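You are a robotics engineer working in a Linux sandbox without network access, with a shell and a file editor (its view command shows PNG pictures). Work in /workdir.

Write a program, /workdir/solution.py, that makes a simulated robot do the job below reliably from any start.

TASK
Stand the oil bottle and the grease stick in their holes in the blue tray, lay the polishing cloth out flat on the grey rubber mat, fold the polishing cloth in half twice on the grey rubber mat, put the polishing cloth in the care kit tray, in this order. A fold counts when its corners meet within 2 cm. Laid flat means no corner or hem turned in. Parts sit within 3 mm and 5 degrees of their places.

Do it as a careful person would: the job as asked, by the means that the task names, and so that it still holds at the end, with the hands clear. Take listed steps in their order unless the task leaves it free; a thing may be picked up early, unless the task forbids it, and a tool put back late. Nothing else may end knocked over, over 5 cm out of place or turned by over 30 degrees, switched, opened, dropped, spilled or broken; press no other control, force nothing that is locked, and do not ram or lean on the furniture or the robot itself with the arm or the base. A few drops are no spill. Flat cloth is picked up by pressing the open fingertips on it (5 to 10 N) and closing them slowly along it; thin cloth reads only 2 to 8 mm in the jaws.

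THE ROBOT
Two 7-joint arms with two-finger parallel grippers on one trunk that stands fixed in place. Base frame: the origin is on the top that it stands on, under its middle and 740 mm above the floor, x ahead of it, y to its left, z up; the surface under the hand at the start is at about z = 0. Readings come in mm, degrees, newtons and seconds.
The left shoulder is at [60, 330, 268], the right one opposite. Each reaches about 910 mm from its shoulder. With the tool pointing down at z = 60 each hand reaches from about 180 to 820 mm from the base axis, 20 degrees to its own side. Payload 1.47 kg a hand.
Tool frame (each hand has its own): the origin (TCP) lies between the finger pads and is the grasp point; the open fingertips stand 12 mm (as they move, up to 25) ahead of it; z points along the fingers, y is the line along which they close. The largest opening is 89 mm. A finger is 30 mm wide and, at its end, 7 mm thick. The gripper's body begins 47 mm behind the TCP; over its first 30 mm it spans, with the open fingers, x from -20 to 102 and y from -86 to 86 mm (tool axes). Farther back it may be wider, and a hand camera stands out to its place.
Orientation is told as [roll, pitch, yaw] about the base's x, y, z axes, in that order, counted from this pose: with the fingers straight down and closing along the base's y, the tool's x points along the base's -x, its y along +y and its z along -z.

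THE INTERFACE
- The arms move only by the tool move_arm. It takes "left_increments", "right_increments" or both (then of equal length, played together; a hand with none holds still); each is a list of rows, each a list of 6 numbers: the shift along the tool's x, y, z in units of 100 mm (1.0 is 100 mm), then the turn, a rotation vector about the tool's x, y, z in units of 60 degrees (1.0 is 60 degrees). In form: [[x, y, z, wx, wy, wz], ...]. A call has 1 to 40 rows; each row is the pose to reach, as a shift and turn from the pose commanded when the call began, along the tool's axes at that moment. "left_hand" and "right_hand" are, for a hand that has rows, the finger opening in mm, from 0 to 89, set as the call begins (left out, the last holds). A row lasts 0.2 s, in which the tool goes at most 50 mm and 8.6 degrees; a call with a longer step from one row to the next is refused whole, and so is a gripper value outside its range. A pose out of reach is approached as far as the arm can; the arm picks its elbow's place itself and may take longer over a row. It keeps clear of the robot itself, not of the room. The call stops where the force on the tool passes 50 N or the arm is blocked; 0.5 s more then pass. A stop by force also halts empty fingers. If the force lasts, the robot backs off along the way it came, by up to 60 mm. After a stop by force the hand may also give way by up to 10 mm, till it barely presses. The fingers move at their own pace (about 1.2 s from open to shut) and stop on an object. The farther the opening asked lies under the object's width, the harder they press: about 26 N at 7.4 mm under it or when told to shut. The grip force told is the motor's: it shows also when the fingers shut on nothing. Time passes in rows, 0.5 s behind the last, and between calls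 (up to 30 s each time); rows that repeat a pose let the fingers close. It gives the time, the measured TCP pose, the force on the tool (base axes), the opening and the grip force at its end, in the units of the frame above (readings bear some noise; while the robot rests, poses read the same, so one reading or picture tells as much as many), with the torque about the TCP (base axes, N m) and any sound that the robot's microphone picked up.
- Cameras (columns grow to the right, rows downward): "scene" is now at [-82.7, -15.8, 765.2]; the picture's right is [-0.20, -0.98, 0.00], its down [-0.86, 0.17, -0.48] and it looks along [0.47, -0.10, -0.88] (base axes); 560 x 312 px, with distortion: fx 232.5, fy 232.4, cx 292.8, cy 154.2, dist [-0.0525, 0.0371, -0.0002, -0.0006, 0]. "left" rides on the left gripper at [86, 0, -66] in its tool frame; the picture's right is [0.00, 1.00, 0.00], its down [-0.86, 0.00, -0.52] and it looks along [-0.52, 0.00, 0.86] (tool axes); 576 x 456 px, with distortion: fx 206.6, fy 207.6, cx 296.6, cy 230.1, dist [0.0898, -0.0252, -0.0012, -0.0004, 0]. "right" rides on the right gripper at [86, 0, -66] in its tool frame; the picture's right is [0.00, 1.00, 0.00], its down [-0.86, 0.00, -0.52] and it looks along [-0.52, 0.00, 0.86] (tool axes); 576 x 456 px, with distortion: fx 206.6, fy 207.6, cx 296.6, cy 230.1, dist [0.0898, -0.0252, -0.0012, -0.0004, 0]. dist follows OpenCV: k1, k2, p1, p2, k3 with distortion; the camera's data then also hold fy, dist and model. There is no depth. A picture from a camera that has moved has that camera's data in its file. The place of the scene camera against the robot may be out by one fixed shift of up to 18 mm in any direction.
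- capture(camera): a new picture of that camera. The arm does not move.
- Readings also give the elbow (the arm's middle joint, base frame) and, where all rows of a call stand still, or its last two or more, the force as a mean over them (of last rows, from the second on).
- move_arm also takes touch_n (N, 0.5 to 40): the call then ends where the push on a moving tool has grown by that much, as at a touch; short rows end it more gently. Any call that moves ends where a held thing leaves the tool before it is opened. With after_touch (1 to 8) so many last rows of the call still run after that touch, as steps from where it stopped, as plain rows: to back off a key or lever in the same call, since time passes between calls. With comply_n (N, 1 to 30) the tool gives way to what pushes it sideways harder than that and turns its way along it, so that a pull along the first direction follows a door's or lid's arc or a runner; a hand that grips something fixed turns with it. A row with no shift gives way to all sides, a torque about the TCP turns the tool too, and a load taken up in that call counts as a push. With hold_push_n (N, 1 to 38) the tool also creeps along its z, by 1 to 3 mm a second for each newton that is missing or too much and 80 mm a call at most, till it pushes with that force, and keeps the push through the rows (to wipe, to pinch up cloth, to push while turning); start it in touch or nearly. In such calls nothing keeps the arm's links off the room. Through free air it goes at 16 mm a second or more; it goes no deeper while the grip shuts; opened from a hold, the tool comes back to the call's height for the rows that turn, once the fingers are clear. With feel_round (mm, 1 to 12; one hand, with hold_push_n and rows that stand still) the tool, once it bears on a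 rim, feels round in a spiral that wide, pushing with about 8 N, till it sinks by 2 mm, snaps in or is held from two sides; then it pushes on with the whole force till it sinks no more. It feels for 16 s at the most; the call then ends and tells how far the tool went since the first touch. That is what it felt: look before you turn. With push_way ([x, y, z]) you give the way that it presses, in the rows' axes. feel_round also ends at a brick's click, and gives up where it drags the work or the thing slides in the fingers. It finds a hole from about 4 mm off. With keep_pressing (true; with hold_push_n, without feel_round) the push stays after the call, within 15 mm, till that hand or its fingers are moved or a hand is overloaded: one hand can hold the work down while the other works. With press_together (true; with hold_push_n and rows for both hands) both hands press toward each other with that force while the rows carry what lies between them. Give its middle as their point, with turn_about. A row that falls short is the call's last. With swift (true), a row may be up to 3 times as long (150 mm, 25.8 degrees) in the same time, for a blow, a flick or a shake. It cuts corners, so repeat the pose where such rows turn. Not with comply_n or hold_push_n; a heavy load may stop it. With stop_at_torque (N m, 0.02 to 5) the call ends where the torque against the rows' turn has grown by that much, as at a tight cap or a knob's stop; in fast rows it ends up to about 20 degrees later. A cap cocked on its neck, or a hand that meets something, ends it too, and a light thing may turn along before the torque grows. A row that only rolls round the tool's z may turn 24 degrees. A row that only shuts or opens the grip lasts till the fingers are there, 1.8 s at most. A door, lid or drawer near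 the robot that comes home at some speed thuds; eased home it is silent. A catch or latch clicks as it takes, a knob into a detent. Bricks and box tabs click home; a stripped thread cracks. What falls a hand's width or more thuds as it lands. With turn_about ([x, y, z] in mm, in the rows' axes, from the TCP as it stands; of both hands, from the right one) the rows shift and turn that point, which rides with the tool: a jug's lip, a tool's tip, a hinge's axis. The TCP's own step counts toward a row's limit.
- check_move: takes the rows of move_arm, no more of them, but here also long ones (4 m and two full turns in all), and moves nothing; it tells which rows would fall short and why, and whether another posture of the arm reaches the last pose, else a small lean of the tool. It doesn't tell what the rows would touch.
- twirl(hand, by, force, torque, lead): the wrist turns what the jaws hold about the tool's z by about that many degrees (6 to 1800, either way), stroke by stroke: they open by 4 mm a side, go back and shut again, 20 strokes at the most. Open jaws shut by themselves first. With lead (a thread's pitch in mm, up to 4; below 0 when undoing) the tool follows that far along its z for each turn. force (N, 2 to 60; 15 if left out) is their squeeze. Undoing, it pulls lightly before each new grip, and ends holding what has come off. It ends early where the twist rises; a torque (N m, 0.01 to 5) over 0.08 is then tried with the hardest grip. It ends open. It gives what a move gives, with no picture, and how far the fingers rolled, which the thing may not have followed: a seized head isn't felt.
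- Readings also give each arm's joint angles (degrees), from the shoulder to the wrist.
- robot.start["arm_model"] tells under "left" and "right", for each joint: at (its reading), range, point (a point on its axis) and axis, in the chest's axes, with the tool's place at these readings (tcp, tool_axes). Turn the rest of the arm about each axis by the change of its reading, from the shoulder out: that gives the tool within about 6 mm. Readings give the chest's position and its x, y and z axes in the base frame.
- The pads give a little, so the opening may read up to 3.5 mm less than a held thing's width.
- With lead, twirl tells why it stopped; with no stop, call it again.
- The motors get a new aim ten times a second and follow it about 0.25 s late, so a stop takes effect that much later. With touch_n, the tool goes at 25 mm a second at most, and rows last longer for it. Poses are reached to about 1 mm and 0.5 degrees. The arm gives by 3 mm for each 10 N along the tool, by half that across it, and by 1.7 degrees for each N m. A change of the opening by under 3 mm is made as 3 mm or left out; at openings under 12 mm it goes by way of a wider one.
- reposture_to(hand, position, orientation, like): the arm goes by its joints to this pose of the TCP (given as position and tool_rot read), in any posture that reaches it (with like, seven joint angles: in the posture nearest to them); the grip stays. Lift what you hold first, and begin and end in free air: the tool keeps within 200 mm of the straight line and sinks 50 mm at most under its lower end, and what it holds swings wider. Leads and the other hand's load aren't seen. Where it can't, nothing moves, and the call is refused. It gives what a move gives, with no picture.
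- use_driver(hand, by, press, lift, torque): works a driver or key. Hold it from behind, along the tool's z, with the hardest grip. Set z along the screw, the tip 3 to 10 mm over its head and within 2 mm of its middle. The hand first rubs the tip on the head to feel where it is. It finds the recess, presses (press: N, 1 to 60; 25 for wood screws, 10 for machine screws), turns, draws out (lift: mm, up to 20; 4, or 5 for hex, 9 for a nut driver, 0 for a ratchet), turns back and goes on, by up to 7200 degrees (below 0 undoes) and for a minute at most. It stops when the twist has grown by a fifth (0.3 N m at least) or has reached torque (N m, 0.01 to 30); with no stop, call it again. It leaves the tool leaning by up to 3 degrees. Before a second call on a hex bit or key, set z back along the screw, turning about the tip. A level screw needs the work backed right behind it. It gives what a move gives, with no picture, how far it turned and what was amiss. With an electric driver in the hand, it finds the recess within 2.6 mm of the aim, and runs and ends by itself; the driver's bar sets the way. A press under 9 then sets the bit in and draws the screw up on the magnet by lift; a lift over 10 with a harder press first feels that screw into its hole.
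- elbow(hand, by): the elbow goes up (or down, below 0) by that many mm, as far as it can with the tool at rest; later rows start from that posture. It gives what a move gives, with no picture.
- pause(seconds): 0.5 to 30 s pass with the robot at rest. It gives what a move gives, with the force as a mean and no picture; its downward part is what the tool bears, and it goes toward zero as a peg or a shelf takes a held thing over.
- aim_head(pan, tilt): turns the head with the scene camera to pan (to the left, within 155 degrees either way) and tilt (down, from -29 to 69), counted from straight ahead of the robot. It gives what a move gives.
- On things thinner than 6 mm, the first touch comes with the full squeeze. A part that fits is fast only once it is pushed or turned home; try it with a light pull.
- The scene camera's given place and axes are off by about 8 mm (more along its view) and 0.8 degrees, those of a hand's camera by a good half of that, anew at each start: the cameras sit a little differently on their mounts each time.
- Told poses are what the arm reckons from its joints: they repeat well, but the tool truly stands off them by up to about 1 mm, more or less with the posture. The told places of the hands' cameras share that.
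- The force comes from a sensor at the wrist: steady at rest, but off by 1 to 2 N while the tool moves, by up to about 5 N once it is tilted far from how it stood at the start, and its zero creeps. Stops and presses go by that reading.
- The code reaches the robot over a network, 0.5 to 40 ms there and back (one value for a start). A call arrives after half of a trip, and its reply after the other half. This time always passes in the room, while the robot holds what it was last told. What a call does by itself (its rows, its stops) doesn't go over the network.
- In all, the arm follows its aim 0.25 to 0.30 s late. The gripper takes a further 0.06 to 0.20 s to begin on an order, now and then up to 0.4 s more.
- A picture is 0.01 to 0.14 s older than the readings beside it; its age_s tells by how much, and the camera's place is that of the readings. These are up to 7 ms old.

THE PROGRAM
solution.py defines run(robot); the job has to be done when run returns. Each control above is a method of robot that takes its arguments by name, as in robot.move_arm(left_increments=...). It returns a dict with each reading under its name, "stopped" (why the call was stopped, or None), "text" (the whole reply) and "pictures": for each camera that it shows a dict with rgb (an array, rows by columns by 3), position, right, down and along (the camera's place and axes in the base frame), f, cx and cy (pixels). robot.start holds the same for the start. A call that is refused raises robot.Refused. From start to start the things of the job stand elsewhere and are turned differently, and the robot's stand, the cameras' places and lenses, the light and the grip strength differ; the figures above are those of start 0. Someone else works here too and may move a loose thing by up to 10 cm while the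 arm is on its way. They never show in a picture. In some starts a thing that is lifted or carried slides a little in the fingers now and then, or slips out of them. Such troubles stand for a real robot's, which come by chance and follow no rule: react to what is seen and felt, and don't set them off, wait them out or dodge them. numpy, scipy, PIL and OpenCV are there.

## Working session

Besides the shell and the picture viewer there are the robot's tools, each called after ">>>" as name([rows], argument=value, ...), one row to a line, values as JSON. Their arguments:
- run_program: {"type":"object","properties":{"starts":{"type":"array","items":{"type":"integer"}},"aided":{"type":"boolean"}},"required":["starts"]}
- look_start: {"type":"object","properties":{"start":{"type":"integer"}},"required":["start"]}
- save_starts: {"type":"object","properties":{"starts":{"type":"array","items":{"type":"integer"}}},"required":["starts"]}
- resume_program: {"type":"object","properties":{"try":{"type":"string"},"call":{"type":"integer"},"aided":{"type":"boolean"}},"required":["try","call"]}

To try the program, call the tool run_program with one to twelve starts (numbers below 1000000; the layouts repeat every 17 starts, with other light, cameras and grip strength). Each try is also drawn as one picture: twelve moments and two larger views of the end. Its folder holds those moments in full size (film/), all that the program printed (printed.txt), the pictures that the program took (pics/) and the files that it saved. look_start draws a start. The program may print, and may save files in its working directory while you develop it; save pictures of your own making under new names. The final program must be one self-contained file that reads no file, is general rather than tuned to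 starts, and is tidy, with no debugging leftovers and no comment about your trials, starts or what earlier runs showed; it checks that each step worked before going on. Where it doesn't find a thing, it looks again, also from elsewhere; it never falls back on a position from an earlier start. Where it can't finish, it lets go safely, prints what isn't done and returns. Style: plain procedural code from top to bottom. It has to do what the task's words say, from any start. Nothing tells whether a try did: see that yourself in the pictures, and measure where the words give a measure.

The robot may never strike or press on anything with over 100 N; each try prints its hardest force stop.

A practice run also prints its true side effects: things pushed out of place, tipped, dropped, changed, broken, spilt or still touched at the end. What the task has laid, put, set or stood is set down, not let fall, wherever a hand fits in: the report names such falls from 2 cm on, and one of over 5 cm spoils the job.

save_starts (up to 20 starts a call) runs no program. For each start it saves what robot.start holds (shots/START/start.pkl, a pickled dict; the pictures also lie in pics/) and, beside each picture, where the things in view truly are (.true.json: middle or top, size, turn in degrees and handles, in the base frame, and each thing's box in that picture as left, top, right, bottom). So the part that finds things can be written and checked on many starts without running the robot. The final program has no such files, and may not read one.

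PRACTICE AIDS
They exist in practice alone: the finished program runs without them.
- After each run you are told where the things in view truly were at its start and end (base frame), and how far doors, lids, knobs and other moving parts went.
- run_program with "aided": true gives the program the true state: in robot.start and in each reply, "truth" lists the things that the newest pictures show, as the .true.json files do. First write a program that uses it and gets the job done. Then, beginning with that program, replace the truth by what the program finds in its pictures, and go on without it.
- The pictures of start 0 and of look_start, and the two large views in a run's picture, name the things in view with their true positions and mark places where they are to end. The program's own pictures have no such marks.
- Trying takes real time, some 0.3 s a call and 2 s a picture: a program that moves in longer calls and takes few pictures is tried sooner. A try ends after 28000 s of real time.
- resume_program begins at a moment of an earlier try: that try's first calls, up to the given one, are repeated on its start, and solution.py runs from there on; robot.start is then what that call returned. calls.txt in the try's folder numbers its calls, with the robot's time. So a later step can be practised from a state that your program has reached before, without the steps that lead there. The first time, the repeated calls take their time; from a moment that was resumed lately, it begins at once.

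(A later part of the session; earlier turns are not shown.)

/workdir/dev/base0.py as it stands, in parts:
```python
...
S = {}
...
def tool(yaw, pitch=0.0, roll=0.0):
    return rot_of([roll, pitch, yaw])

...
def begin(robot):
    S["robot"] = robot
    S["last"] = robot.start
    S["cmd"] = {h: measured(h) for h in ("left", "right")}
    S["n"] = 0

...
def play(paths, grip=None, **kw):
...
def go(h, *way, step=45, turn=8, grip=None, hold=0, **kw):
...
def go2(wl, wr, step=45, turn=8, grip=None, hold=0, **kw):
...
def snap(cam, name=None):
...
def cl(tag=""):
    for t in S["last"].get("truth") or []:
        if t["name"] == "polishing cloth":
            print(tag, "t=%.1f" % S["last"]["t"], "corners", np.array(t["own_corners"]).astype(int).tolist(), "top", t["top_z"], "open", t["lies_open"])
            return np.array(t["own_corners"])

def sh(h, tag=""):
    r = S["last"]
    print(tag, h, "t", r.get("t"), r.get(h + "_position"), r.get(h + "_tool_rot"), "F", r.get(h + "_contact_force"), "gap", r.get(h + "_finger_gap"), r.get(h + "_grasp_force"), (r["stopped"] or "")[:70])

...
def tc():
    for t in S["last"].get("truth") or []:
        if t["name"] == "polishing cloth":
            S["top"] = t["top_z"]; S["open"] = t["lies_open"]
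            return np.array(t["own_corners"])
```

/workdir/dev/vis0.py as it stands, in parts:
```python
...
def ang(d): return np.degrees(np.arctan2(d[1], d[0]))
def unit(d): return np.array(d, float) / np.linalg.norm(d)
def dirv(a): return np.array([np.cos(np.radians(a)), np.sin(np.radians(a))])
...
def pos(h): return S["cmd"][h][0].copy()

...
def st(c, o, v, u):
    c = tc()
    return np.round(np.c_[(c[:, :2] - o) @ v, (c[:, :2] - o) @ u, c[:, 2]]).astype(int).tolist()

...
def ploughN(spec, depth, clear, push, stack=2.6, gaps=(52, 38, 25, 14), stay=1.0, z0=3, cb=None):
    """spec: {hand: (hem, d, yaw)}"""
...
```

```bash
cd /workdir; cat dev/vis0.py; echo ------; cat dev/e20.py; echo ------; cat dev/e8.py
```

```text
def project(pic, P):
    d = np.asarray(P, float) - pic["position"]
    z = np.maximum(d @ pic["along"], 1e-3)
    x, y = d @ pic["right"] / z, d @ pic["down"] / z
    k1, k2, p1, p2, k3 = pic["dist"]
    r2 = x * x + y * y
    far = r2 > 3.4
    r2 = np.minimum(r2, 3.4)
    g = 1 + r2 * (k1 + r2 * (k2 + r2 * k3))
    u = pic["f"] * (x * g + 2 * p1 * x * y + p2 * (r2 + 2 * x * x)) + pic["cx"]
    v = pic["fy"] * (y * g + p1 * (r2 + 2 * y * y) + 2 * p2 * x * y) + pic["cy"]
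    return np.stack([np.where(far, -1e4, u), np.where(far, -1e4, v)], -1)

def topview(pic, mid, half, z=4.0, res=1.0, img=None):
    n = int(2 * half / res)
    a = (np.arange(n) - (n - 1) / 2) * res
    X, Y = np.meshgrid(mid[0] + a, mid[1] + a, indexing="ij")
    uv = project(pic, np.stack([X, Y, np.full_like(X, z)], -1)).astype(np.float32)
    src = pic["rgb"] if img is None else img
    top = cv2.remap(src, uv[..., 0], uv[..., 1], cv2.INTER_LINEAR)
    return top, np.array([mid[0] + a[0], mid[1] + a[0]])

def yellow(rgb):
    c = rgb.astype(np.float32)
    r, g, b = c[..., 0], c[..., 1], c[..., 2]
    return np.where(g > 0.6 * r, (r - b) / (r + g + b + 30), 0).astype(np.float32)

def outline(pic, mid, half=330, z=4.0):
    y, org = topview(pic, mid, half, z, img=yellow(pic["rgb"]))
    m = (cv2.GaussianBlur(y, (0, 0), 0.8) > 0.16).astype(np.uint8)
    cs, _ = cv2.findContours(m, cv2.RETR_EXTERNAL, cv2.CHAIN_APPROX_NONE)
    c = max(cs, key=cv2.contourArea)[:, 0, ::-1] + org
    s = np.r_[0, np.cumsum(np.linalg.norm(np.diff(np.vstack([c, c[:1]]), axis=0), axis=1))]
    t = np.arange(0, s[-1], 1.0)
    return np.stack([np.interp(t, s, np.r_[c[:, i], c[0, i]]) for i in (0, 1)], 1)

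def tip_near(c, p, reach=25, leg=40):
    n = len(c)
    a, b = np.roll(c, 20, 0) - c, np.roll(c, -20, 0) - c
    cosv = (a * b).sum(1) / np.linalg.norm(a, axis=1) / np.linalg.norm(b, axis=1)
    cosv[np.linalg.norm(c - p[:2], axis=1) > reach] = -2
    i = int(np.argmax(cosv))
    ds = []
    for sg in (1, -1):
        q = c[(i + sg * np.arange(6, leg)) % n]
        d = np.linalg.svd(q - q.mean(0))[2][0]
        ds.append((q.mean(0), d * np.sign(d @ (q[-1] - q[0]))))
    (m1, d1), (m2, d2) = ds
    t = np.linalg.solve(np.c_[d1, -d2], m2 - m1)
    return m1 + t[0] * d1, d1, d2

def ang(d): return np.degrees(np.arctan2(d[1], d[0]))
def unit(d): return np.array(d, float) / np.linalg.norm(d)
def dirv(a): return np.array([np.cos(np.radians(a)), np.sin(np.radians(a))])
def yaw_now(h): return rpy_of(S["cmd"][h][1])[2]
def pos(h): return S["cmd"][h][0].copy()

def look_at(h, p, height=380, yaw=None, name=None):
    if yaw is None: yaw = azim(h, p) + (30 if h == "left" else -30)
    R = tool(yaw, 22)
    cam = np.array([p[0], p[1], height]) - 0.05 * height * np.r_[dirv(yaw), 0]
    go(h, (cam - R @ np.array([86, 0, -66.0]), R))
    return snap(h, name)

def pinch2(pl, yl, pr, yr, gap=40, push=7, z0=3):
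    go2([(np.r_[pl, 90], tool(yl))], [(np.r_[pr, 90], tool(yr))], grip={"left": gap, "right": gap})
    go2([np.r_[pl, z0 + 34]], [np.r_[pr, z0 + 34]])
    go2([np.r_[pl, z0 + 15]], [np.r_[pr, z0 + 15]], step=5, touch_n=3); sh("left", "touch"); sh("right", "touch")
    play({h: [S["cmd"][h]] * 2 for h in ("left", "right")}, hold_push_n=push)
    play({h: [S["cmd"][h]] * 2 for h in ("left", "right")}, grip={"left": 0, "right": 0}, hold_push_n=push); sh("left", "closed"); sh("right", "closed")

def look_at(h, p, height=380, yaw=None, name=None):
    if yaw is None: yaw = azim(h, p) + (30 if h == "left" else -30)
    R = tool(yaw, 8)
    cam = np.array([p[0], p[1], height]) - 0.15 * height * np.r_[dirv(yaw), 0]
    go(h, (cam - R @ np.array([86, 0, -66.0]), R))
    return snap(h, name)

def st(c, o, v, u):
    c = tc()
    return np.round(np.c_[(c[:, :2] - o) @ v, (c[:, :2] - o) @ u, c[:, 2]]).astype(int).tolist()

def pat2(pl, pr, z0=3):
    go2([np.r_[pos("left")[:2], z0 + 70]], [np.r_[pos("right")[:2], z0 + 70]])
    go2([np.r_[pl, z0 + 70]], [np.r_[pr, z0 + 70]], grip={"left": 0, "right": 0}, hold=3)
    go2([np.r_[pl, z0 + 50]], [np.r_[pr, z0 + 50]])
    go2([np.r_[pl, z0 + 20]], [np.r_[pr, z0 + 20]], step=5, touch_n=5); sh("left", "pat"); sh("right", "pat")
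    go2([np.r_[pl, z0 + 80]], [np.r_[pr, z0 + 80]])

def dists(c):
    return [int(round(np.linalg.norm(c[i] - c[j]))) for i in range(4) for j in range(i)]

def tipz(gap): return np.interp(gap, [0, 25, 40, 55, 70, 89], [24.6, 25.3, 24.4, 22.1, 18.8, 12.3])

def press1(h, p, R, gap, push, z0=3):
    go(h, (np.r_[p, 100], R), grip=gap, hold=2)
    go(h, np.r_[p, z0 + tipz(gap) + 20], np.r_[p, z0 + tipz(gap) + 7], step=30)
    play({h: [S["cmd"][h]] * 5}, hold_push_n=push); sh(h, "pressed")
    play({h: [S["cmd"][h]] * 2}, grip={h: 0}, hold_push_n=push); sh(h, "closed")

def pat(h, p, z0=3, R=None, first=True):
    if first: go(h, np.r_[pos(h)[:2], z0 + 75])
    go(h, (np.r_[p, z0 + 75], R), grip=0, hold=3 if first else 0)
    go(h, np.r_[p, z0 + 50], np.r_[p, z0 + 34], step=25)
    play({h: [S["cmd"][h]] * 4}, hold_push_n=6); sh(h, "pat")
    go(h, np.r_[p, z0 + 75])

def press2(pl, Rl, pr, Rr, gap, push, z0=3):
    tip = np.interp(gap, [0, 25, 40, 55, 70, 89], [24.6, 25.3, 24.4, 22.1, 18.8, 12.3])
    go2([(np.r_[pl, 100], Rl)], [(np.r_[pr, 100], Rr)], grip={"left": gap, "right": gap}, hold=2); sh("left", "over"); sh("right", "over")
    go2([np.r_[pl, z0 + tip + 20], np.r_[pl, z0 + tip + 7]], [np.r_[pr, z0 + tip + 20], np.r_[pr, z0 + tip + 7]], step=30)
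    play({h: [S["cmd"][h]] * 5 for h in ("left", "right")}, hold_push_n=push); sh("left", "pressed"); sh("right", "pressed")
    play({h: [S["cmd"][h]] * 2 for h in ("left", "right")}, grip={"left": 0, "right": 0}, hold_push_n=push); sh("left", "closed"); sh("right", "closed")


def tilted(yaw, d, a):
    return Rot.from_rotvec(np.radians(a) * np.array([d[1], -d[0], 0])).as_matrix() @ tool(yaw)

def plough(h, hem, d, yaw, depth, clear, push, steps=3, z0=3, tilt=0, cb=None):
    """hem: point on hem, d: inward unit; inner finger face `depth` inside"""
    gap = depth + clear
    R = tilted(yaw, d, tilt)
    p = hem + d * (depth - gap / 2)
    go(h, (np.r_[p, 100], R), grip=gap, hold=2)
    go(h, np.r_[p, z0 + tipz(gap) + 20], np.r_[p, z0 + tipz(gap) + 8], step=30)
    play({h: [S["cmd"][h]] * 5}, hold_push_n=push); sh(h, "pressed")
    for g in list(np.linspace(gap, 14, steps)[1:]) + [0]:
        q = hem + d * (depth - max(g, 4) / 2)
        p0 = pos(h)
        r = play({h: [(np.r_[(q + p0[:2]) / 2, p0[2]], R), (np.r_[q, p0[2]], R)]}, grip={h: g}, hold_push_n=push); sh(h, "g%d" % g)
        if cb: cb(g)
    return q

def tip_pose(p, R): return np.array(p, float) - 25 * R[:, 2], R

def spread(h, p, d, yaw, gap=50, z0=6, push=6, tilt=0):
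    """press shut fingers at p, open them so that the outer one sweeps along d"""
    R = tilted(yaw, d, tilt)
    go(h, np.r_[pos(h)[:2], z0 + 85])
    go(h, (np.r_[p, z0 + 85], R), grip=0, hold=3)
    go(h, np.r_[p, z0 + 50], np.r_[p, z0 + 32], step=25)
    play({h: [S["cmd"][h]] * 4}, hold_push_n=push); sh(h, "pressed")
    z = pos(h)[2]
    play({h: [(np.r_[p + d * gap / 2 * k, z], R) for k in (0.3, 0.7, 1, 1)]}, grip={h: gap}, hold_push_n=push); sh(h, "spread")
    go(h, np.r_[p + d * gap / 2, z0 + 85])

def plough2(h, hem, d, yaw, depth, clear, push, stack=2.6, gaps=(52, 38, 25, 14), stay=1.0, z0=3, cb=None):
    gap = depth + clear
    def pose(g, z):
        a = np.degrees(np.arctan(stack / (max(g, 10) + 7)))
        R = tilted(yaw, d, a)
        tip = hem + d * (depth - gap / 2 + stay * (gap - max(g, 4)) / 2)
        return np.r_[tip - 25 * R[:2, 2], z], R
    go(h, pose(gap, 100), grip=gap, hold=2)
    go(h, pose(gap, z0 + tipz(gap) + 20), pose(gap, z0 + tipz(gap) + 8), step=30)
    def rep(tag, r):
        F = np.array(r[h + "_contact_force"]); tq = np.array(r[h + "_torque"])
        Fz = F[2]; Fd = F[:2] @ d
        lever = (1000 * (tq[:2] @ [d[1], -d[0]]) - 25 * Fd) / Fz
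        print("   %s z %.1f Fz %.1f Fd %.1f lever(inward+) %.0f gap %.1f grip %.1f t %.1f" % (tag, r[h + "_position"][2], Fz, Fd, lever, r[h + "_finger_gap"], r[h + "_grasp_force"], r["t"]))
    rep("pressed", play({h: [S["cmd"][h]] * 5}, hold_push_n=push))
    g0 = gap
    for g in [x for x in gaps if x < gap - 5] + [0]:
        z = pos(h)[2]
        rep("g%d" % g, play({h: [pose((g + g0) / 2, z), pose(g, z)]}, grip={h: g}, hold_push_n=push))
        g0 = g
        if cb: cb(g)
    return pose(0, 0)[0][:2]

def ploughN(spec, depth, clear, push, stack=2.6, gaps=(52, 38, 25, 14), stay=1.0, z0=3, cb=None):
    """spec: {hand: (hem, d, yaw)}"""
    gap = depth + clear
    def pose(h, g, z):
        hem, d, yaw = spec[h]
        a = np.degrees(np.arctan(stack / (max(g, 12) + 7)))
        R = tilted(yaw, d, a)
        tip = hem + d * (depth - gap / 2 + stay * (gap - max(g, 4)) / 2)
        return np.r_[tip - 25 * R[:2, 2], z], R
    def mv(zs, **kw):
        if len(spec) == 2: go2(*[[pose(h, gap, z) for z in zs] for h in ("left", "right")], **kw)
        else:
            h = list(spec)[0]
            if "grip" in kw: kw["grip"] = gap
            go(h, *[pose(h, gap, z) for z in zs], **kw)
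    mv([100], grip={h: gap for h in spec}, hold=2)
    mv([z0 + tipz(gap) + 20, z0 + tipz(gap) + 8], step=30)
    def rep(tag, r):
        for h in spec:
            d = spec[h][1]
            F = np.array(r[h + "_contact_force"]); tq = np.array(r[h + "_torque"])
            Fz = F[2]; Fd = F[:2] @ d
            lever = (1000 * (tq[:2] @ [d[1], -d[0]]) - 25 * Fd) / (Fz + 1e-3)
            print("   %s %s z %.1f Fz %.1f Fd %.1f lever %.0f gap %.1f grip %.1f t %.1f" % (tag, h, r[h + "_position"][2], Fz, Fd, lever, r[h + "_finger_gap"], r[h + "_grasp_force"], r["t"]), end="")
        print()
    rep("pressed", play({h: [S["cmd"][h]] * 5 for h in spec}, hold_push_n=push))
    g0 = gap
    for g in [x for x in gaps if x < gap - 5] + [0]:
        rep("g%d" % g, play({h: [pose(h, (g + g0) / 2, pos(h)[2]), pose(h, g, pos(h)[2])] for h in spec}, grip={h: g for h in spec}, hold_push_n=push))
        g0 = g
        if cb: cb(g)
    return {h: spec[h][0] + spec[h][1] * (depth - gap / 2 + stay * (gap - 4) / 2) for h in spec}
------
def run(robot):
    begin(robot)
    T = time.time()
    c = cl("start")
    u = unit(c[3][:2] + c[2][:2] - c[0][:2] - c[1][:2]); v = np.array([u[1], -u[0]])
    K = c[2:, :2].mean(0)
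    def log(tag): print(tag, st(None, K, v, -u), S['top'], S['open'])
    log("start")
    al = ALPHA; ca, sa = np.cos(np.radians(al)), np.sin(np.radians(al))
    yl, yr = -45 + al, 135 - al
    spec = {"left": (K + v * 2, -u * ca + v * sa, yl), "right": (K + v * 161 + u * 5, -u * ca - v * sa, yr)}
    go2([([480, 200, 200], tool(yl))], [([580, -20, 200], tool(yr))])
    q = ploughN(spec, DEPTH, 12, 10, 2.8); log("pinched"); snap("left", "pinched"); snap("right", "pinched")
    W = np.linalg.norm(q["left"] - q["right"]); m = (q["left"] + q["right"]) / 2; b0 = ang(q["left"] - q["right"]) - 90
    print('W', W, b0); W -= 3
    def at(m, z, b):
        return (np.r_[m + dirv(b + 90) * W / 2, z + 28], tool(b - b0 + yl)), (np.r_[m - dirv(b + 90) * W / 2, z + 28], tool(b - b0 + yr))
    def path(*w, **kw):
        w = [at(*x) for x in w]
        go2([x[0] for x in w], [x[1] for x in w], **kw)
    path((m - u * 50, 120, b0), (m - u * 90, 310, b0), step=40); log("lift"); sh("left"); sh("right")
    X = np.array([1.0, 0]); E = np.array([590, 4.0])
    def log(tag): print(tag, st(None, E, np.array([0, 1.0]), X), S['top'], S['open'])
    path((E - X * 10, 310, 0), step=30, hold=3); log("hang"); snap("scene", "hang"); snap("left", "hang")
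    path((E - X * 10, 290, 0), (E - X * 70, 255, 0), (E - X * 230, 115, 0), step=30, hold=1); log("half"); sh("left"); sh("right")
    snap("left", "half"); snap("right", "half")
    c = tc(); kb = c[:2, :2].mean(0)
    F = kb - X * (DEPTH - 10) * ca - np.array([0, W / 2 + 2 + (DEPTH - 10) * sa])
    path((F - X * 105, 100, 0), (F - X * 45, 58, 0), (F + X * 3, 22, 0), (F, 13, 0), step=30, hold=1); log("down"); sh("left"); sh("right")
    snap("left", "down")
    go2([pos("left")], [pos("right")], grip={"left": 50, "right": 50}, hold=3); log("open")
    a, b = pos("left"), pos("right")
    go2([a + [0, 0, 60]], [b + [0, 0, 60]]); log("up")
    snap("left", "open"); snap("right", "open")
    go2([pos("left")], [pos("right")], grip={"left": 0, "right": 0}, hold=3)
    go2([np.r_[a[:2] + X * 10, 60], np.r_[a[:2] + X * 10, 38]], [np.r_[b[:2] + X * 10, 60], np.r_[b[:2] + X * 10, 38]], step=20)
    play({h: [S["cmd"][h]] * 5 for h in ("left", "right")}, hold_push_n=6); sh("left"); sh("right"); log("patted")
    go2([pos("left") + [0, 0, 60]], [pos("right") + [0, 0, 60]]); snap("left", "pat"); snap("right", "pat")
    go2([pos("left") + [-80, 0, 200]], [pos("right") + [-80, -250, 200]]); log("up"); snap("left", "laid")
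    print("real", time.time()-T)
DEPTH = 45
ALPHA = 22
------
def run(robot):
    begin(robot)
    T=time.time()
    c = cl("start")
    N, L = c[0][:2], c[3][:2]
    u = unit(L - N); v = np.array([u[1], -u[0]])
    def log(tag): print(tag, st(None, N, v, u), S['top'], S['open'])
    go("right", ([450, -200, 150], tool(-90)))
    go2([(np.r_[c[2][:2] - [12, 0], 100], tool(90))], [(np.r_[c[1][:2], 100], tool(-180))])
    pat2(c[2][:2] - [12, 0], c[1][:2]); log("patted")
    gap, ins = 44, 18
    pl, pr = L + unit(v - u) * ins, N + unit(v + u) * ins
    yl = pick_yaw("left", pl, ang(v - u) + 90); yr = pick_yaw("right", pr, ang(v + u) + 90)
    if yl < 90: yl += 180
    go2([(np.r_[pl, 150], tool(yl))], [(np.r_[pr, 150], tool(yr))])
    pinch2(pl, yl, pr, yr, gap); log("pinched")
    def at(s, z, w=0): return np.r_[L + v * s - u * (16 - w), z + 28], np.r_[N + v * s + u * (16 - w), z + 28]
    def path(*w, **kw):
        w = [at(*x) for x in w]
        go2([x[0] for x in w], [x[1] for x in w], **kw)
    path((80, 160), (120, 325), (70, 325), step=40, hold=2); log("hang"); sh("left"); sh("right")
    path((70, 310), (120, 275), (270, 135), step=30, hold=1); log("half")
    snap("left", "half"); snap("right", "half")
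    c = tc(); se = ((c[1][:2] + c[2][:2]) / 2 - N) @ v
    path((se + 120, 115), (se + 60, 65), (se + 14, 22), (se + 16, 12), step=30, hold=1); log("down"); sh("left"); sh("right")
    go2([pos("left")], [pos("right")], grip={"left": 50, "right": 50}, hold=3); log("open")
    a, b = pos("left"), pos("right")
    go2([a + [0, 0, 40]], [b + [0, 0, 40]]); log("up")
    snap("left", "open"); snap("right", "open")
    pat2(a[:2], b[:2], 6); log("patted")
    snap("left", "pat"); snap("right", "pat")
    go2([(pos("left") + [-100, 200, 200], tool(90))], [pos("right") + [0, -150, 200]]); log("up")
    look_at("left", [480, 0], 330, name="laid"); log("laid")
    print("real", time.time()-T)
```

View /workdir/start0/pics/000_scene.png

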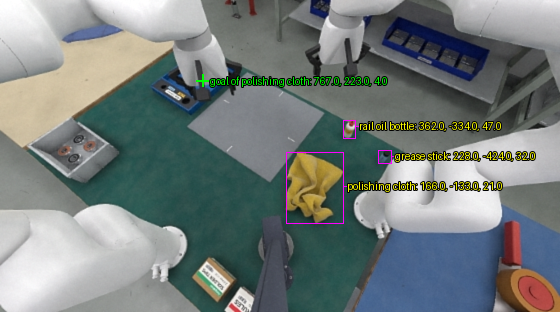

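```bash
cd /workdir; ls runs; cat runs/019_start0/printed.txt; cat dev/e14.py; cat dev/mont.py dev/tv.py; cat shots/0/*scene*.true.json | head -150; ls shots/0
```

```text
002_start0
003_start0
004_start0
005_start0
005_start10
005_start7
006_start0
007_start0
008_start0
009_start0
010_start0
011_start0
012_start0
013_start0
014_start0
015_start0
016_start0
017_start0
018_start0
019_start0
020_start0
021_start0
022_start0
023_start0
024_start0
025_start0
026_start0
027_start0
028_start0
029_start0
030_start0
031_start0
032_start0
start t=133.6 corners [[283, -39, 5], [286, -44, 6], [506, 185, 4], [516, 183, 4]] top 23.0 open 0.5
start [[-3, 1, 5], [3, -1, 6], [-4, 317, 4], [4, 322, 4]] 23.0 0.5
spine end [ 371.72038456 -170.71226322] 153.10631011969537 -29.354084048117457
pressed right t 141.2 [347.5, -94.4, 23.4] [0.7, 0.0, -45.1] F [-0.5, 0.1, 9.8] gap 65.5 3.3 
closed right t 143.7 [351.7, -91.2, 30.0] [1.6, 0.0, -45.1] F [4.6, 5.1, 9.1] gap 6.8 14.7 
pinched [[1, -3, 21], [10, -2, 20], [-3, 313, 4], [2, 313, 6]] 25.0 0.46
lift [[4, 36, 135], [10, 40, 135], [-2, 306, 4], [2, 306, 6]] 143.0 0.41
hang [[3, 47, 336], [9, 48, 336], [25, 74, 17], [27, 83, 20]] 345.0 0.07
 right t 147.9 [387.4, -54.8, 353.3] [0.2, 0.0, -45.1] F [0.3, 0.0, 0.0] gap 6.8 14.3 
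half [[0, 252, 148], [9, 252, 150], [22, 50, 7], [21, 63, 8]] 154.0 0.33
down [[0, 40, 27], [8, 40, 29], [22, 50, 4], [20, 62, 6]] 34.0 0.26
 right t 154.0 [382.9, -59.2, 42.2] [0.1, 0.0, -45.1] F [0.3, -0.1, 0.2] gap 6.8 14.3 
open [[-1, 36, 4], [6, 33, 4], [22, 50, 4], [20, 62, 5]] 26.0 0.28
up [[-1, 36, 4], [6, 33, 4], [22, 50, 4], [20, 62, 5]] 26.0 0.28
pat right t 162.8 [383.6, -57.5, 35.2] [0.3, 0.1, -45.1] F [0.8, 0.8, 3.7] gap 0.0 20.7 
patted [[-3, 36, 4], [6, 33, 4], [22, 50, 4], [20, 62, 5]] 27.0 0.28
pat right t 167.3 [343.8, -21.5, 31.4] [0.1, 0.0, -45.1] F [-1.7, -2.0, 7.1] gap 0.0 20.8 
patted [[-4, 37, 4], [6, 31, 4], [22, 50, 4], [20, 62, 4]] 26.0 0.28
pat right t 171.9 [422.8, -97.6, 31.8] [0.3, 0.0, -45.1] F [0.8, 0.1, 3.9] gap 0.0 20.5 
patted [[-4, 37, 4], [6, 31, 4], [22, 50, 4], [20, 62, 4]] 25.0 0.28
laid [[-4, 37, 4], [6, 31, 4], [22, 50, 4], [20, 62, 4]] 25.0 0.28
real 148.8114686012268
def tilted(yaw, d, a):
    return Rot.from_rotvec(np.radians(a) * np.array([d[1], -d[0], 0])).as_matrix() @ tool(yaw)

def run(robot):
    begin(robot)
    T = time.time()
    c = cl("start")
    u = unit(c[3][:2] + c[2][:2] - c[0][:2] - c[1][:2]); v = np.array([u[1], -u[0]])
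    K = c[:2, :2].mean(0)
    def log(tag): print(tag, st(None, K, v, u), S['top'], S['open'])
    log("start")
    h = "right"
    go("left", [350, 300, 300])
    p = K + v * 80 + u * INS
    yaw = pick_yaw(h, p, ang(u) + 90)
    press1(h, p, tool(yaw), GAP, PUSH); log("pinched"); snap(h, "pinched")
    def path(*w, **kw):
        go(h, *[np.r_[p + u * s, z + 28] for s, z in w], **kw)
    path((60, 130), (120, 325), (110, 325), step=40, hold=2); log("hang"); sh(h)
    snap("scene", "hang"); snap(h, "hang")
    path((110, 310), (160, 275), (310, 135), step=30, hold=1); log("half")
    snap("right", "half")
    c = tc(); kb = (c[2][:2] + c[3][:2]) / 2
    se = (kb - K) @ u + GAP / 2 - 12
    p = p + v * ((kb - K) @ v)
    path((se + 110, 115), (se + 50, 65), (se - 2, 24), (se, 14), step=30, hold=1); log("down"); sh(h)
    snap("right", "down")
    go(h, pos(h), grip=60, hold=3); log("open")
    a = pos(h)
    go(h, a + [0, 0, 60]); log("up")
    snap("right", "open")
    go(h, [400, -250, 250])
    h = "left"
    pic = look_at(h, [500, 20], 330, name="laid"); log("laid"); print("calls so far", S["last"]["t"])
    o = outline(pic, [500, 20], z=8)
    ou, ov = (o - K) @ u, (o - K) @ v
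    print("extent", ou.min(), ou.max(), ov.min(), ov.max())
    p = K + u * (np.percentile(ou, 92) - 12) + v * (ov.min() + ov.max()) / 2
    yaw = pick_yaw(h, p, ang(u) + 90)
    press1(h, p, tool(yaw), GAP, PUSH); log("pinched"); snap(h, "pinched")
    go(h, np.r_[p - u * 40, 120], np.r_[p - u * 60, 240], step=40, hold=2); log("hang"); snap("scene", "hang")
    B = np.array([767, 223.0])
    y2 = yaw + 90
    def path(*w, **kw):
        go(h, *[(np.r_[B + v * s, z], tilted(y2, v, a)) for s, z, a in w], **kw)
    def log(tag): print(tag, st(None, B, v, u), S['top'], S['open'])
    path((-60, 250, 10), (80, 230, 30), step=35, hold=2); log("over"); sh(h); snap("scene", "over"); snap(h, "over")
    path((80, 180, 30), (45, 140, 30), (-20, 80, 20), (-62, 46, 0), step=25, hold=2); log("down"); sh(h); snap(h, "down")
    go(h, pos(h), grip=50, hold=3); log("open")
    go(h, pos(h) + [0, 0, 80]); log("up")
    snap(h, "open")
    go(h, ([600, 230, 280], tool(0, 0) if False else tilted(y2, v, 0))); snap(h, "end"); snap("scene", "end")
    print("real", time.time()-T)
INS, GAP, PUSH = 8, 64, 10
import sys, glob, pickle, cv2, numpy as np, os
# usage: mont.py out cols scale files...
out, cols, sc = sys.argv[1], int(sys.argv[2]), float(sys.argv[3])
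ims=[]
for f in sys.argv[4:]:
    if f.endswith('.pkl'):
        im=pickle.load(open(f,'rb'))['pic']['rgb'][:,:,::-1].copy()
    else: im=cv2.imread(f)
    im=cv2.resize(im,None,fx=sc,fy=sc,interpolation=cv2.INTER_AREA if sc<1 else cv2.INTER_CUBIC)
    lab=os.path.basename(f)[:-4]
    if len(set(os.path.dirname(x) for x in sys.argv[4:]))>1: lab=f.split('/')[1].split('_')[-1]+' '+lab
    cv2.putText(im,lab,(3,12),0,0.45,(0,0,0),3);cv2.putText(im,lab,(3,12),0,0.45,(255,255,255),1)
    ims.append(im)
H=max(i.shape[0] for i in ims);W=max(i.shape[1] for i in ims)
rows=[]
for k in range(0,len(ims),cols):
    r=ims[k:k+cols]; h=max(i.shape[0] for i in r)
    row=np.zeros((h,W*cols,3),np.uint8)
    for j,i in enumerate(r): row[:i.shape[0],j*W:j*W+i.shape[1]]=i
    rows.append(row)
cv2.imwrite('/workdir/tmp/'+out+'.png',np.vstack(rows))
# tv.py out cols mid_x mid_y half res files...   top views (x up, y left) with true corners
import sys,os
exec(open('/workdir/dev/base0.py').read()); exec(open('/workdir/dev/vis0.py').read())
out,cols,mx,my,half,res=sys.argv[1],int(sys.argv[2]),sys.argv[3],sys.argv[4],float(sys.argv[5]),float(sys.argv[6])
ims=[]
for f in sys.argv[7:]:
    d=pickle.load(open(f,'rb')); pic=d['pic']
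    tr=[t for t in d.get('truth') or [] if t['name']=='polishing cloth']
    mid=tr[0]['centre'][:2] if mx=='c' else (float(mx),float(my))
    im,org=topview(pic,mid,half,4,res)
    im=im[:,:,::-1].copy()
    if tr:
        for k,c in enumerate(tr[0]['own_corners']):
            p=((np.array(c[:2])-org)/res)[::-1]
            cv2.circle(im,(int(round(p[0])),int(round(p[1]))),5,[(0,0,255),(255,0,0),(255,0,255),(0,0,0)][k],1,cv2.LINE_AA)
    im=im[::-1,::-1].copy()
    lab=f.split('/')[-2]+' '+os.path.basename(f)[:-4]
    cv2.putText(im,lab,(3,12),0,0.45,(0,0,0),3);cv2.putText(im,lab,(3,12),0,0.45,(255,255,255),1)
    ims.append(im)
while len(ims)%cols: ims.append(np.zeros_like(ims[0]))
cv2.imwrite('/workdir/tmp/'+out+'.png',np.vstack([np.hstack(ims[k:k+cols]) for k in range(0,len(ims),cols)]))
pics
start.pklcat: 'shots/0/*scene*.true.json': No such file or directory
```

```bash
cd /workdir; ls shots/0/pics; cat shots/0/pics/*scene*.true.json; echo; ls runs/002_start0; cat runs/002_start0/printed.txt | head -50; python3 -c "
import pickle
d=pickle.load(open('runs/032_start0/'+sorted([f for f in __import__('os').listdir('runs/032_start0') if f.endswith('pkl')])[0],'rb'))
for t in d['truth']: print(t)
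"
```

```text
000_left.json
000_left.png
000_left.true.json
000_right.json
000_right.png
000_right.true.json
000_scene.json
000_scene.png
000_scene.true.json
{"time_s": 0.0, "things": [{"name": "rail oil bottle", "centre": [362.0, -334.0, 47.0], "size": [32.0, 32.0, 94.0], "yaw": -113.0, "tilt": 0, "foot_top_z": [0.0, 94.0], "box": [343, 120, 355, 138]}, {"name": "grease stick", "centre": [228.0, -424.0, 32.0], "size": [22.0, 22.0, 64.0], "yaw": -62.0, "tilt": 0, "foot_top_z": [0.0, 64.0], "box": [378, 150, 391, 163]}, {"name": "polishing cloth", "centre": [166.0, -133.0, 21.0], "corners": [[311.0, -124.0, 13.0], [110.0, -49.0, 12.0], [59.0, -165.0, 2.0], [211.0, -272.0, 1.0]], "top_z": 68.0, "own_corners": [[68.0, -195.0, 1.0], [131.0, -88.0, 1.0], [266.0, -163.0, 1.0], [211.0, -272.0, 1.0]], "lies_open": 0.29, "box": [286, 152, 343, 223]}, {"name": "grey rubber mat", "top": [491.0, 4.0, 3.0], "size": [410.0, 370.0], "yaw": 45.0}, {"name": "care kit tray", "top": [767.0, 223.0, 4.0], "size": [224.0, 224.0], "yaw": 45.0}]}
calls.txt
film
film.png
pics
printed.txt
solution.py
v001_tray0.pkl
v002_tray1.pkl
v003_tray2.pkl
v004_cloth0.pkl
v005_cloth1.pkl
v006_cloth2.pkl
v007_bottle.pkl
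v008_stick.pkl
v009_scene.pkl
[{'name': 'rail oil bottle', 'centre': [362.0, -334.0, 47.0], 'size': [32.0, 32.0, 94.0], 'yaw': -113.0, 'tilt': 0, 'foot_top_z': [0.0, 94.0]}, {'name': 'grease stick', 'centre': [228.0, -424.0, 32.0], 'size': [22.0, 22.0, 64.0], 'yaw': -62.0, 'tilt': 0, 'foot_top_z': [0.0, 64.0]}, {'name': 'polishing cloth', 'centre': [166.0, -133.0, 21.0], 'corners': [[311.0, -124.0, 13.0], [110.0, -49.0, 12.0], [59.0, -165.0, 2.0], [211.0, -272.0, 1.0]], 'top_z': 68.0, 'own_corners': [[68.0, -195.0, 1.0], [131.0, -88.0, 1.0], [266.0, -163.0, 1.0], [211.0, -272.0, 1.0]], 'lies_open': 0.29}, {'name': 'grey rubber mat', 'top': [491.0, 4.0, 3.0], 'size': [410.0, 370.0], 'yaw': 45.0}, {'name': 'care kit tray', 'top': [767.0, 223.0, 4.0], 'size': [224.0, 224.0], 'yaw': 45.0}]
t: 3.0
left_position: [639.6, 278.1, 200.6]
left_tool_rot: [0.1, -0.1, 0.0]
left_contact_force: [0.1, 0.2, 0.0]
left_torque: [-0.03, 0.01, 0.0]
left_finger_gap: 88.9
left_grasp_force: 0.1
left_joint angles: [5.6, 22.8, -0.5, 91.6, 0.1, 65.6, -175.0]
left_elbow: [220.9, 315.0, 518.1]
right_position: [397.7, -236.6, 296.9]
right_tool_rot: [0.0, 0.0, 0.0]
right_contact_force: [0.1, 0.1, 0.0]
right_torque: [-0.01, 0.01, 0.0]
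right_finger_gap: 88.9
right_grasp_force: 0.1
right_joint angles: [63.8, -33.5, -37.7, 128.9, -20.1, 79.4, -145.2]
right_elbow: [33.0, -458.1, 535.2]
left joints allow a turn about the tool's z of: [0.0, -360.0]
chest position: [-0.0, -0.0, 268.0]
chest axes: [[1.0, 0.0, 0.0], [0.0, 1.0, 0.0], [0.0, 0.0, 1.0]]
head pan, tilt: [-11.5, 61.3]
dict_keys(['stopped', 'text', 't', 'left_position', 'left_tool_rot', 'left_contact_force', 'left_torque', 'left_finger_gap', 'left_grasp_force', 'left_joint angles', 'left_elbow', 'right_position', 'right_tool_rot', 'right_contact_force', 'right_torque', 'right_finger_gap', 'right_grasp_force', 'right_joint angles', 'right_elbow', "left joints allow a turn about the tool's z of", 'chest position', 'chest axes', 'head pan, tilt', 'truth', 'pictures']) dict_keys([])
[{'name': 'rail oil bottle', 'centre': [362.0, -334.0, 47.0], 'size': [32.0, 32.0, 94.0], 'yaw': -113.0, 'tilt': 0, 'foot_top_z': [0.0, 94.0]}, {'name': 'grease stick', 'centre': [228.0, -424.0, 32.0], 'size': [22.0, 22.0, 64.0], 'yaw': -62.0, 'tilt': 0, 'foot_top_z': [0.0, 64.0]}, {'name': 'polishing cloth', 'centre': [166.0, -133.0, 21.0], 'corners': [[311.0, -124.0, 13.0], [110.0, -49.0, 12.0], [59.0, -165.0, 2.0], [211.0, -272.0, 1.0]], 'top_z': 68.0, 'own_corners': [[68.0, -195.0, 1.0], [131.0, -88.0, 1.0], [266.0, -163.0, 1.0], [211.0, -272.0, 1.0]], 'lies_open': 0.29}, {'name': 'grey rubber mat', 'top': [491.0, 4.0, 3.0], 'size': [410.0, 370.0], 'yaw': 45.0}, {'name': 'care kit tray', 'top': [767.0, 223.0, 4.0], 'size': [224.0, 224.0], 'yaw': 45.0}, {'name': 'care kit tray', 'centre': [746.0, 244.0, 15.0], 'size': [234.0, 294.0, 30.0], 'yaw': 45.0, 'tilt': 0, 'foot_top_z': [0.0, 30.0]}, {'name': 'ball bearing', 'centre': [469.0, 623.0, 11.0], 'size': [42.0, 42.0, 13.0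], 'yaw': 52.0, 'tilt': 0, 'foot_top_z': [4.0, 17.0]}]
 t 5.0 stopped None
    left [660.6, 329.7, 110.6] [0.1, 0.0, 0.0] F [-0.1, 0.1, -0.2] gap 88.9 0.1 [-9.2, 32.3, 11.4, 93.0, -7.4, 55.4, -175.4]
    right [397.8, -236.6, 296.9] [0.0, 0.0, 0.0] F [0.1, 0.2, 0.2] gap 88.9 0.1 [63.8, -33.5, -37.7, 128.9, -20.1, 79.3, -145.2]
 t 7.7 stopped None
    left [660.1, 329.1, 130.0] [-0.1, -0.2, 44.9] F [0.2, 0.3, -0.1] gap 88.9 0.1 [-3.5, 30.2, 4.4, 92.3, -2.6, 57.4, -133.4]
    right [397.8, -236.5, 296.9] [0.0, 0.0, 0.0] F [-0.1, 0.0, -0.1] gap 88.9 0.1 [63.8, -33.5, -37.7, 128.9, -20.1, 79.3, -145.2]
 t 9.4 stopped None
    left [660.3, 329.9, 130.1] [-0.1, -0.2, 44.9] F [0.0, 0.4, 0.1] gap 88.9 0.0 [-3.5, 30.2, 4.3, 92.3, -2.6, 57.4, -133.5]
    right [240.1, -150.4, 199.9] [0.0, -0.1, 0.0] F [0.3, -0.4, 0.3] gap 88.9 0.1 [65.5, -46.4, -18.2, 157.7, -14.2, 67.8, -121.8]
 t 15.7 stopped None
    left [659.7, 329.5, 129.8] [-0.1, -0.2, 44.9] F [-0.2, -0.1, -0.1] gap 88.9 0.1 [-3.5, 30.2, 4.4, 92.4, -2.7, 57.3, -133.4]
    right [199.4, -424.3, 100.4] [0.0, -0.2, -0.1] F [0.4, -0.1, 0.1] gap 88.9 0.1 [11.4, -94.3, -57.4, 178.3, -57.5, 95.0, -169.9]
t: 16.9
left_position: [659.7, 329.7, 129.8]
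left_tool_rot: [-0.1, -0.2, 44.9]
left_contact_force: [-0.2, 0.1, 0.0]
left_torque: [-0.01, -0.03, 0.0]
left_finger_gap: 88.9
left_grasp_force: 0.0
left_joint angles: [-3.5, 30.2, 4.4, 92.4, -2.6, 57.3, -133.5]
left_elbow: [251.9, 338.0, 495.1]
right_position: [200.0, -423.6, 99.5]
right_tool_rot: [-0.2, -0.1, 0.0]
right_contact_force: [0.3, -0.3, 0.2]
right_torque: [0.05, 0.05, 0.0]
right_finger_gap: 88.9
{'name': 'rail oil bottle', 'centre': [362.0, -334.0, 47.0], 'size': [32.0, 32.0, 94.0], 'yaw': -113.0, 'tilt': 0, 'foot_top_z': [0.0, 94.0]}
{'name': 'grease stick', 'centre': [228.0, -424.0, 32.0], 'size': [22.0, 22.0, 64.0], 'yaw': -62.0, 'tilt': 0, 'foot_top_z': [0.0, 64.0]}
{'name': 'polishing cloth', 'centre': [451.0, 16.0, 9.0], 'corners': [[596.0, 40.0, 3.0], [481.0, 160.0, 8.0], [284.0, -32.0, 4.0], [388.0, -154.0, 21.0]], 'top_z': 29.0, 'own_corners': [[284.0, -32.0, 4.0], [286.0, -41.0, 7.0], [481.0, 160.0, 8.0], [487.0, 155.0, 9.0]], 'lies_open': 0.43}
{'name': 'grey rubber mat', 'top': [491.0, 4.0, 3.0], 'size': [410.0, 370.0], 'yaw': 45.0}
{'name': 'care kit tray', 'top': [767.0, 223.0, 4.0], 'size': [224.0, 224.0], 'yaw': 45.0}
{'name': 'care kit tray', 'centre': [746.0, 244.0, 15.0], 'size': [234.0, 294.0, 30.0], 'yaw': 45.0, 'tilt': 0, 'foot_top_z': [0.0, 30.0]}
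```

```bash
cd /workdir; python3 dev/mont.py a 3 0.9 runs/002_start0/v00[1-8]*.pkl
```

```text
(no output)
```

View /workdir/tmp/a.png

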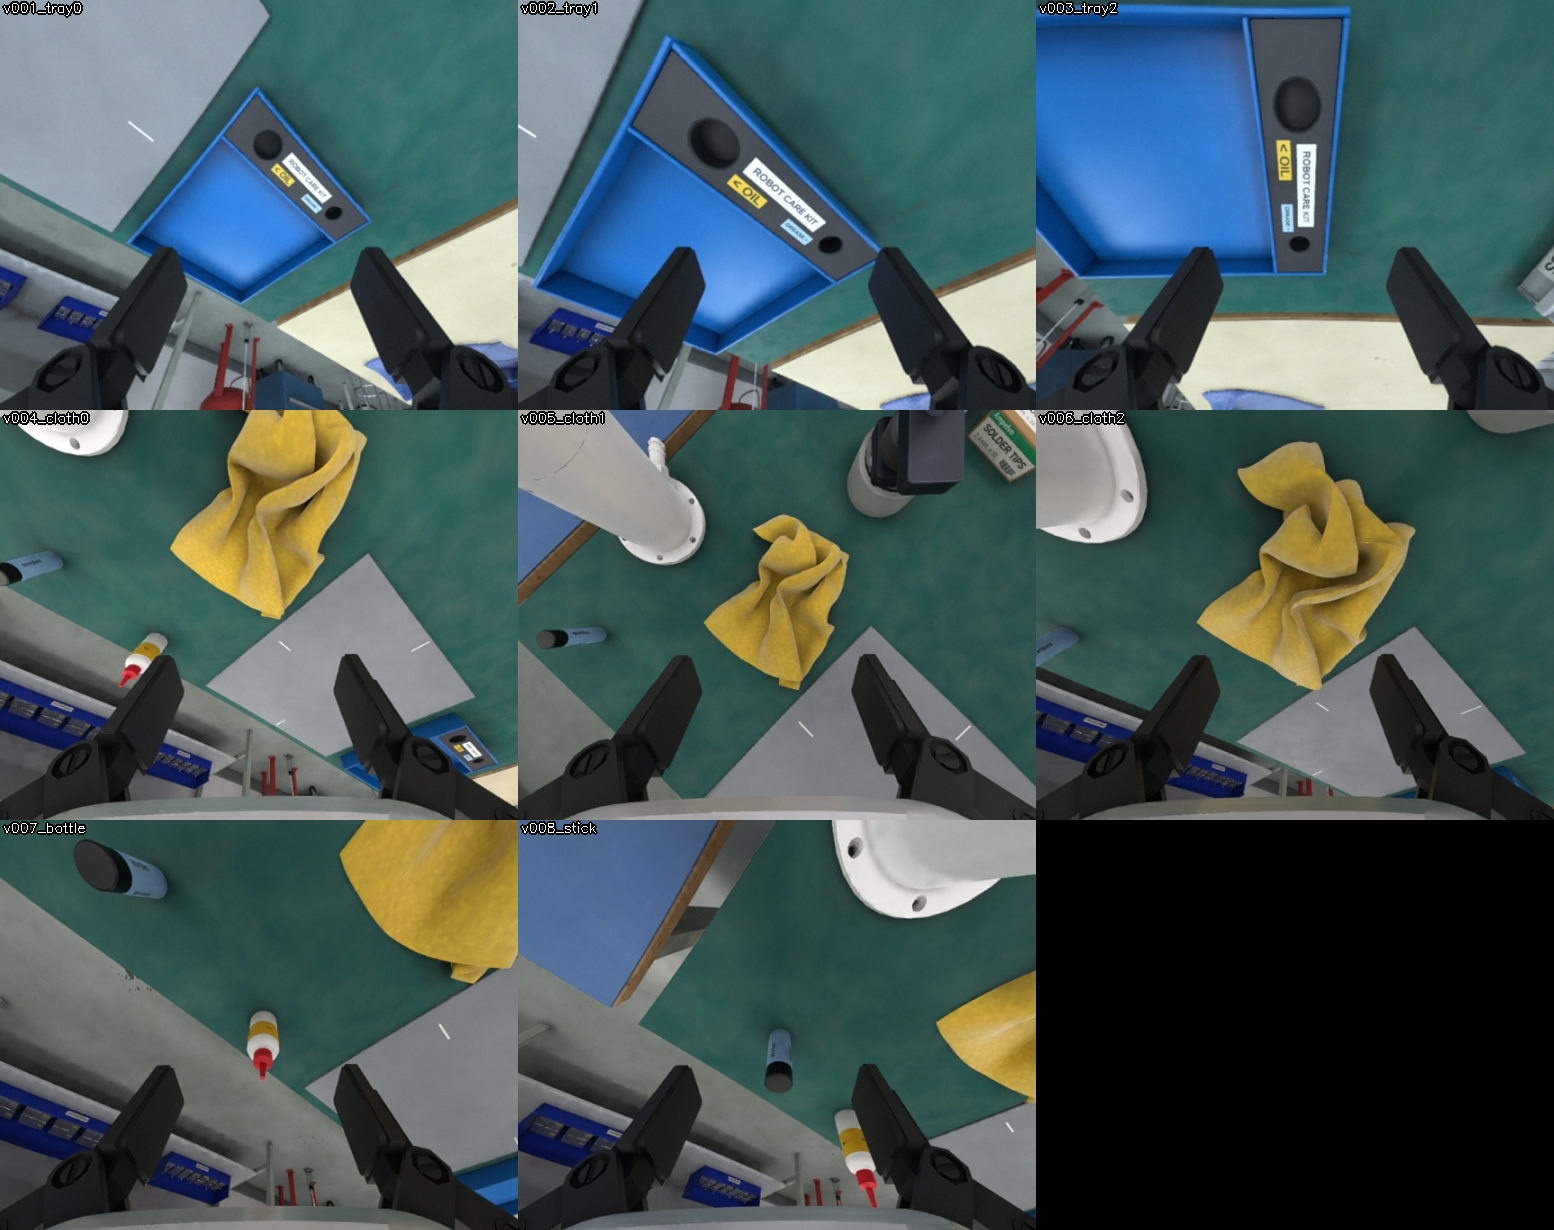

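```bash
cd /workdir/dev; cat > e21.py <<'EOF'
def run(robot):
    begin(robot)
    T = time.time()
    c = cl("start")
    u = unit(c[3][:2] + c[2][:2] - c[0][:2] - c[1][:2]); v = np.array([u[1], -u[0]])
    K = c[:2, :2].mean(0)
    def log(tag): print(tag, st(None, K, v, u), S['top'], S['open'])
    log("start")
    al = ALPHA; ca, sa = np.cos(np.radians(al)), np.sin(np.radians(al))
    yl, yr = -45 - al, 135 + al
    spec = {"left": (K + v * 0, u * ca + v * sa, yl), "right": (K + v * 163 - u * 3, u * ca - v * sa, yr)}
    go2([([380, 120, 200], tool(90))], [([480, -220, 200], tool(yr))])
    go("left", ([330, 20, 200], tool(yl)))
    q = ploughN(spec, DEPTH, 12, 10, 2.8); log("pinched"); snap("left", "pinched"); snap("right", "pinched")
    W = np.linalg.norm(q["left"] - q["right"]); m = (q["left"] + q["right"]) / 2; b0 = ang(q["left"] - q["right"]) - 90
    print('W', W, b0); W -= 2
    def at(m, z, b):
        return (np.r_[m + dirv(b + 90) * W / 2, z + 28], tool(b - b0 + yl)), (np.r_[m - dirv(b + 90) * W / 2, z + 28], tool(b - b0 + yr))
    def path(*w, **kw):
        w = [at(*x) for x in w]
        go2([x[0] for x in w], [x[1] for x in w], **kw)
    path((m + u * 40, 110, b0), (m + u * 110, 315, b0 - 10), step=40); log("lift"); sh("left"); sh("right")
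    X = np.array([1.0, 0]); E = np.array([400, 4.0])
    def log(tag): print(tag, st(None, E, np.array([0, 1.0]), X), S['top'], S['open'])
    path((E + X * 10, 315, 0), step=30, hold=3); log("hang"); snap("scene", "hang"); snap("left", "hang")
    path((E + X * 10, 295, 0), (E + X * 70, 255, 0), (E + X * 230, 115, 0), step=30, hold=1); log("half"); sh("left"); sh("right")
    snap("left", "half"); snap("right", "half")
    c = tc(); kb = c[2:, :2].mean(0)
    F = kb + X * (DEPTH - 10) * ca - np.array([0, W / 2 + (DEPTH - 10) * sa])
    path((F + X * 105, 100, 0), (F + X * 45, 58, 0), (F - X * 3, 22, 0), (F, 13, 0), step=30, hold=1); log("down"); sh("left"); sh("right")
    snap("left", "down")
    go2([pos("left")], [pos("right")], grip={"left": 50, "right": 50}, hold=3); log("open")
    a, b = pos("left"), pos("right")
    go2([a + [0, 0, 60]], [b + [0, 0, 60]]); log("up")
    snap("left", "open"); snap("right", "open")
    go2([pos("left")], [pos("right")], grip={"left": 0, "right": 0}, hold=3)
    go2([np.r_[a[:2] - X * 10, 60], np.r_[a[:2] - X * 10, 38]], [np.r_[b[:2] - X * 10, 60], np.r_[b[:2] - X * 10, 38]], step=20)
    play({h: [S["cmd"][h]] * 5 for h in ("left", "right")}, hold_push_n=6); sh("left"); sh("right"); log("patted")
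    go2([pos("left") + [0, 0, 60]], [pos("right") + [0, 0, 60]]); snap("left", "pat"); snap("right", "pat")
    go2([pos("left") + [0, 0, 150]], [pos("right") + [-30, -250, 200]]); log("up"); snap("left", "laid")
    print("real", time.time()-T)
DEPTH = 45
ALPHA = 25
EOF
cat base0.py vis0.py e21.py > ../solution.py
```

```text
(no output)
```

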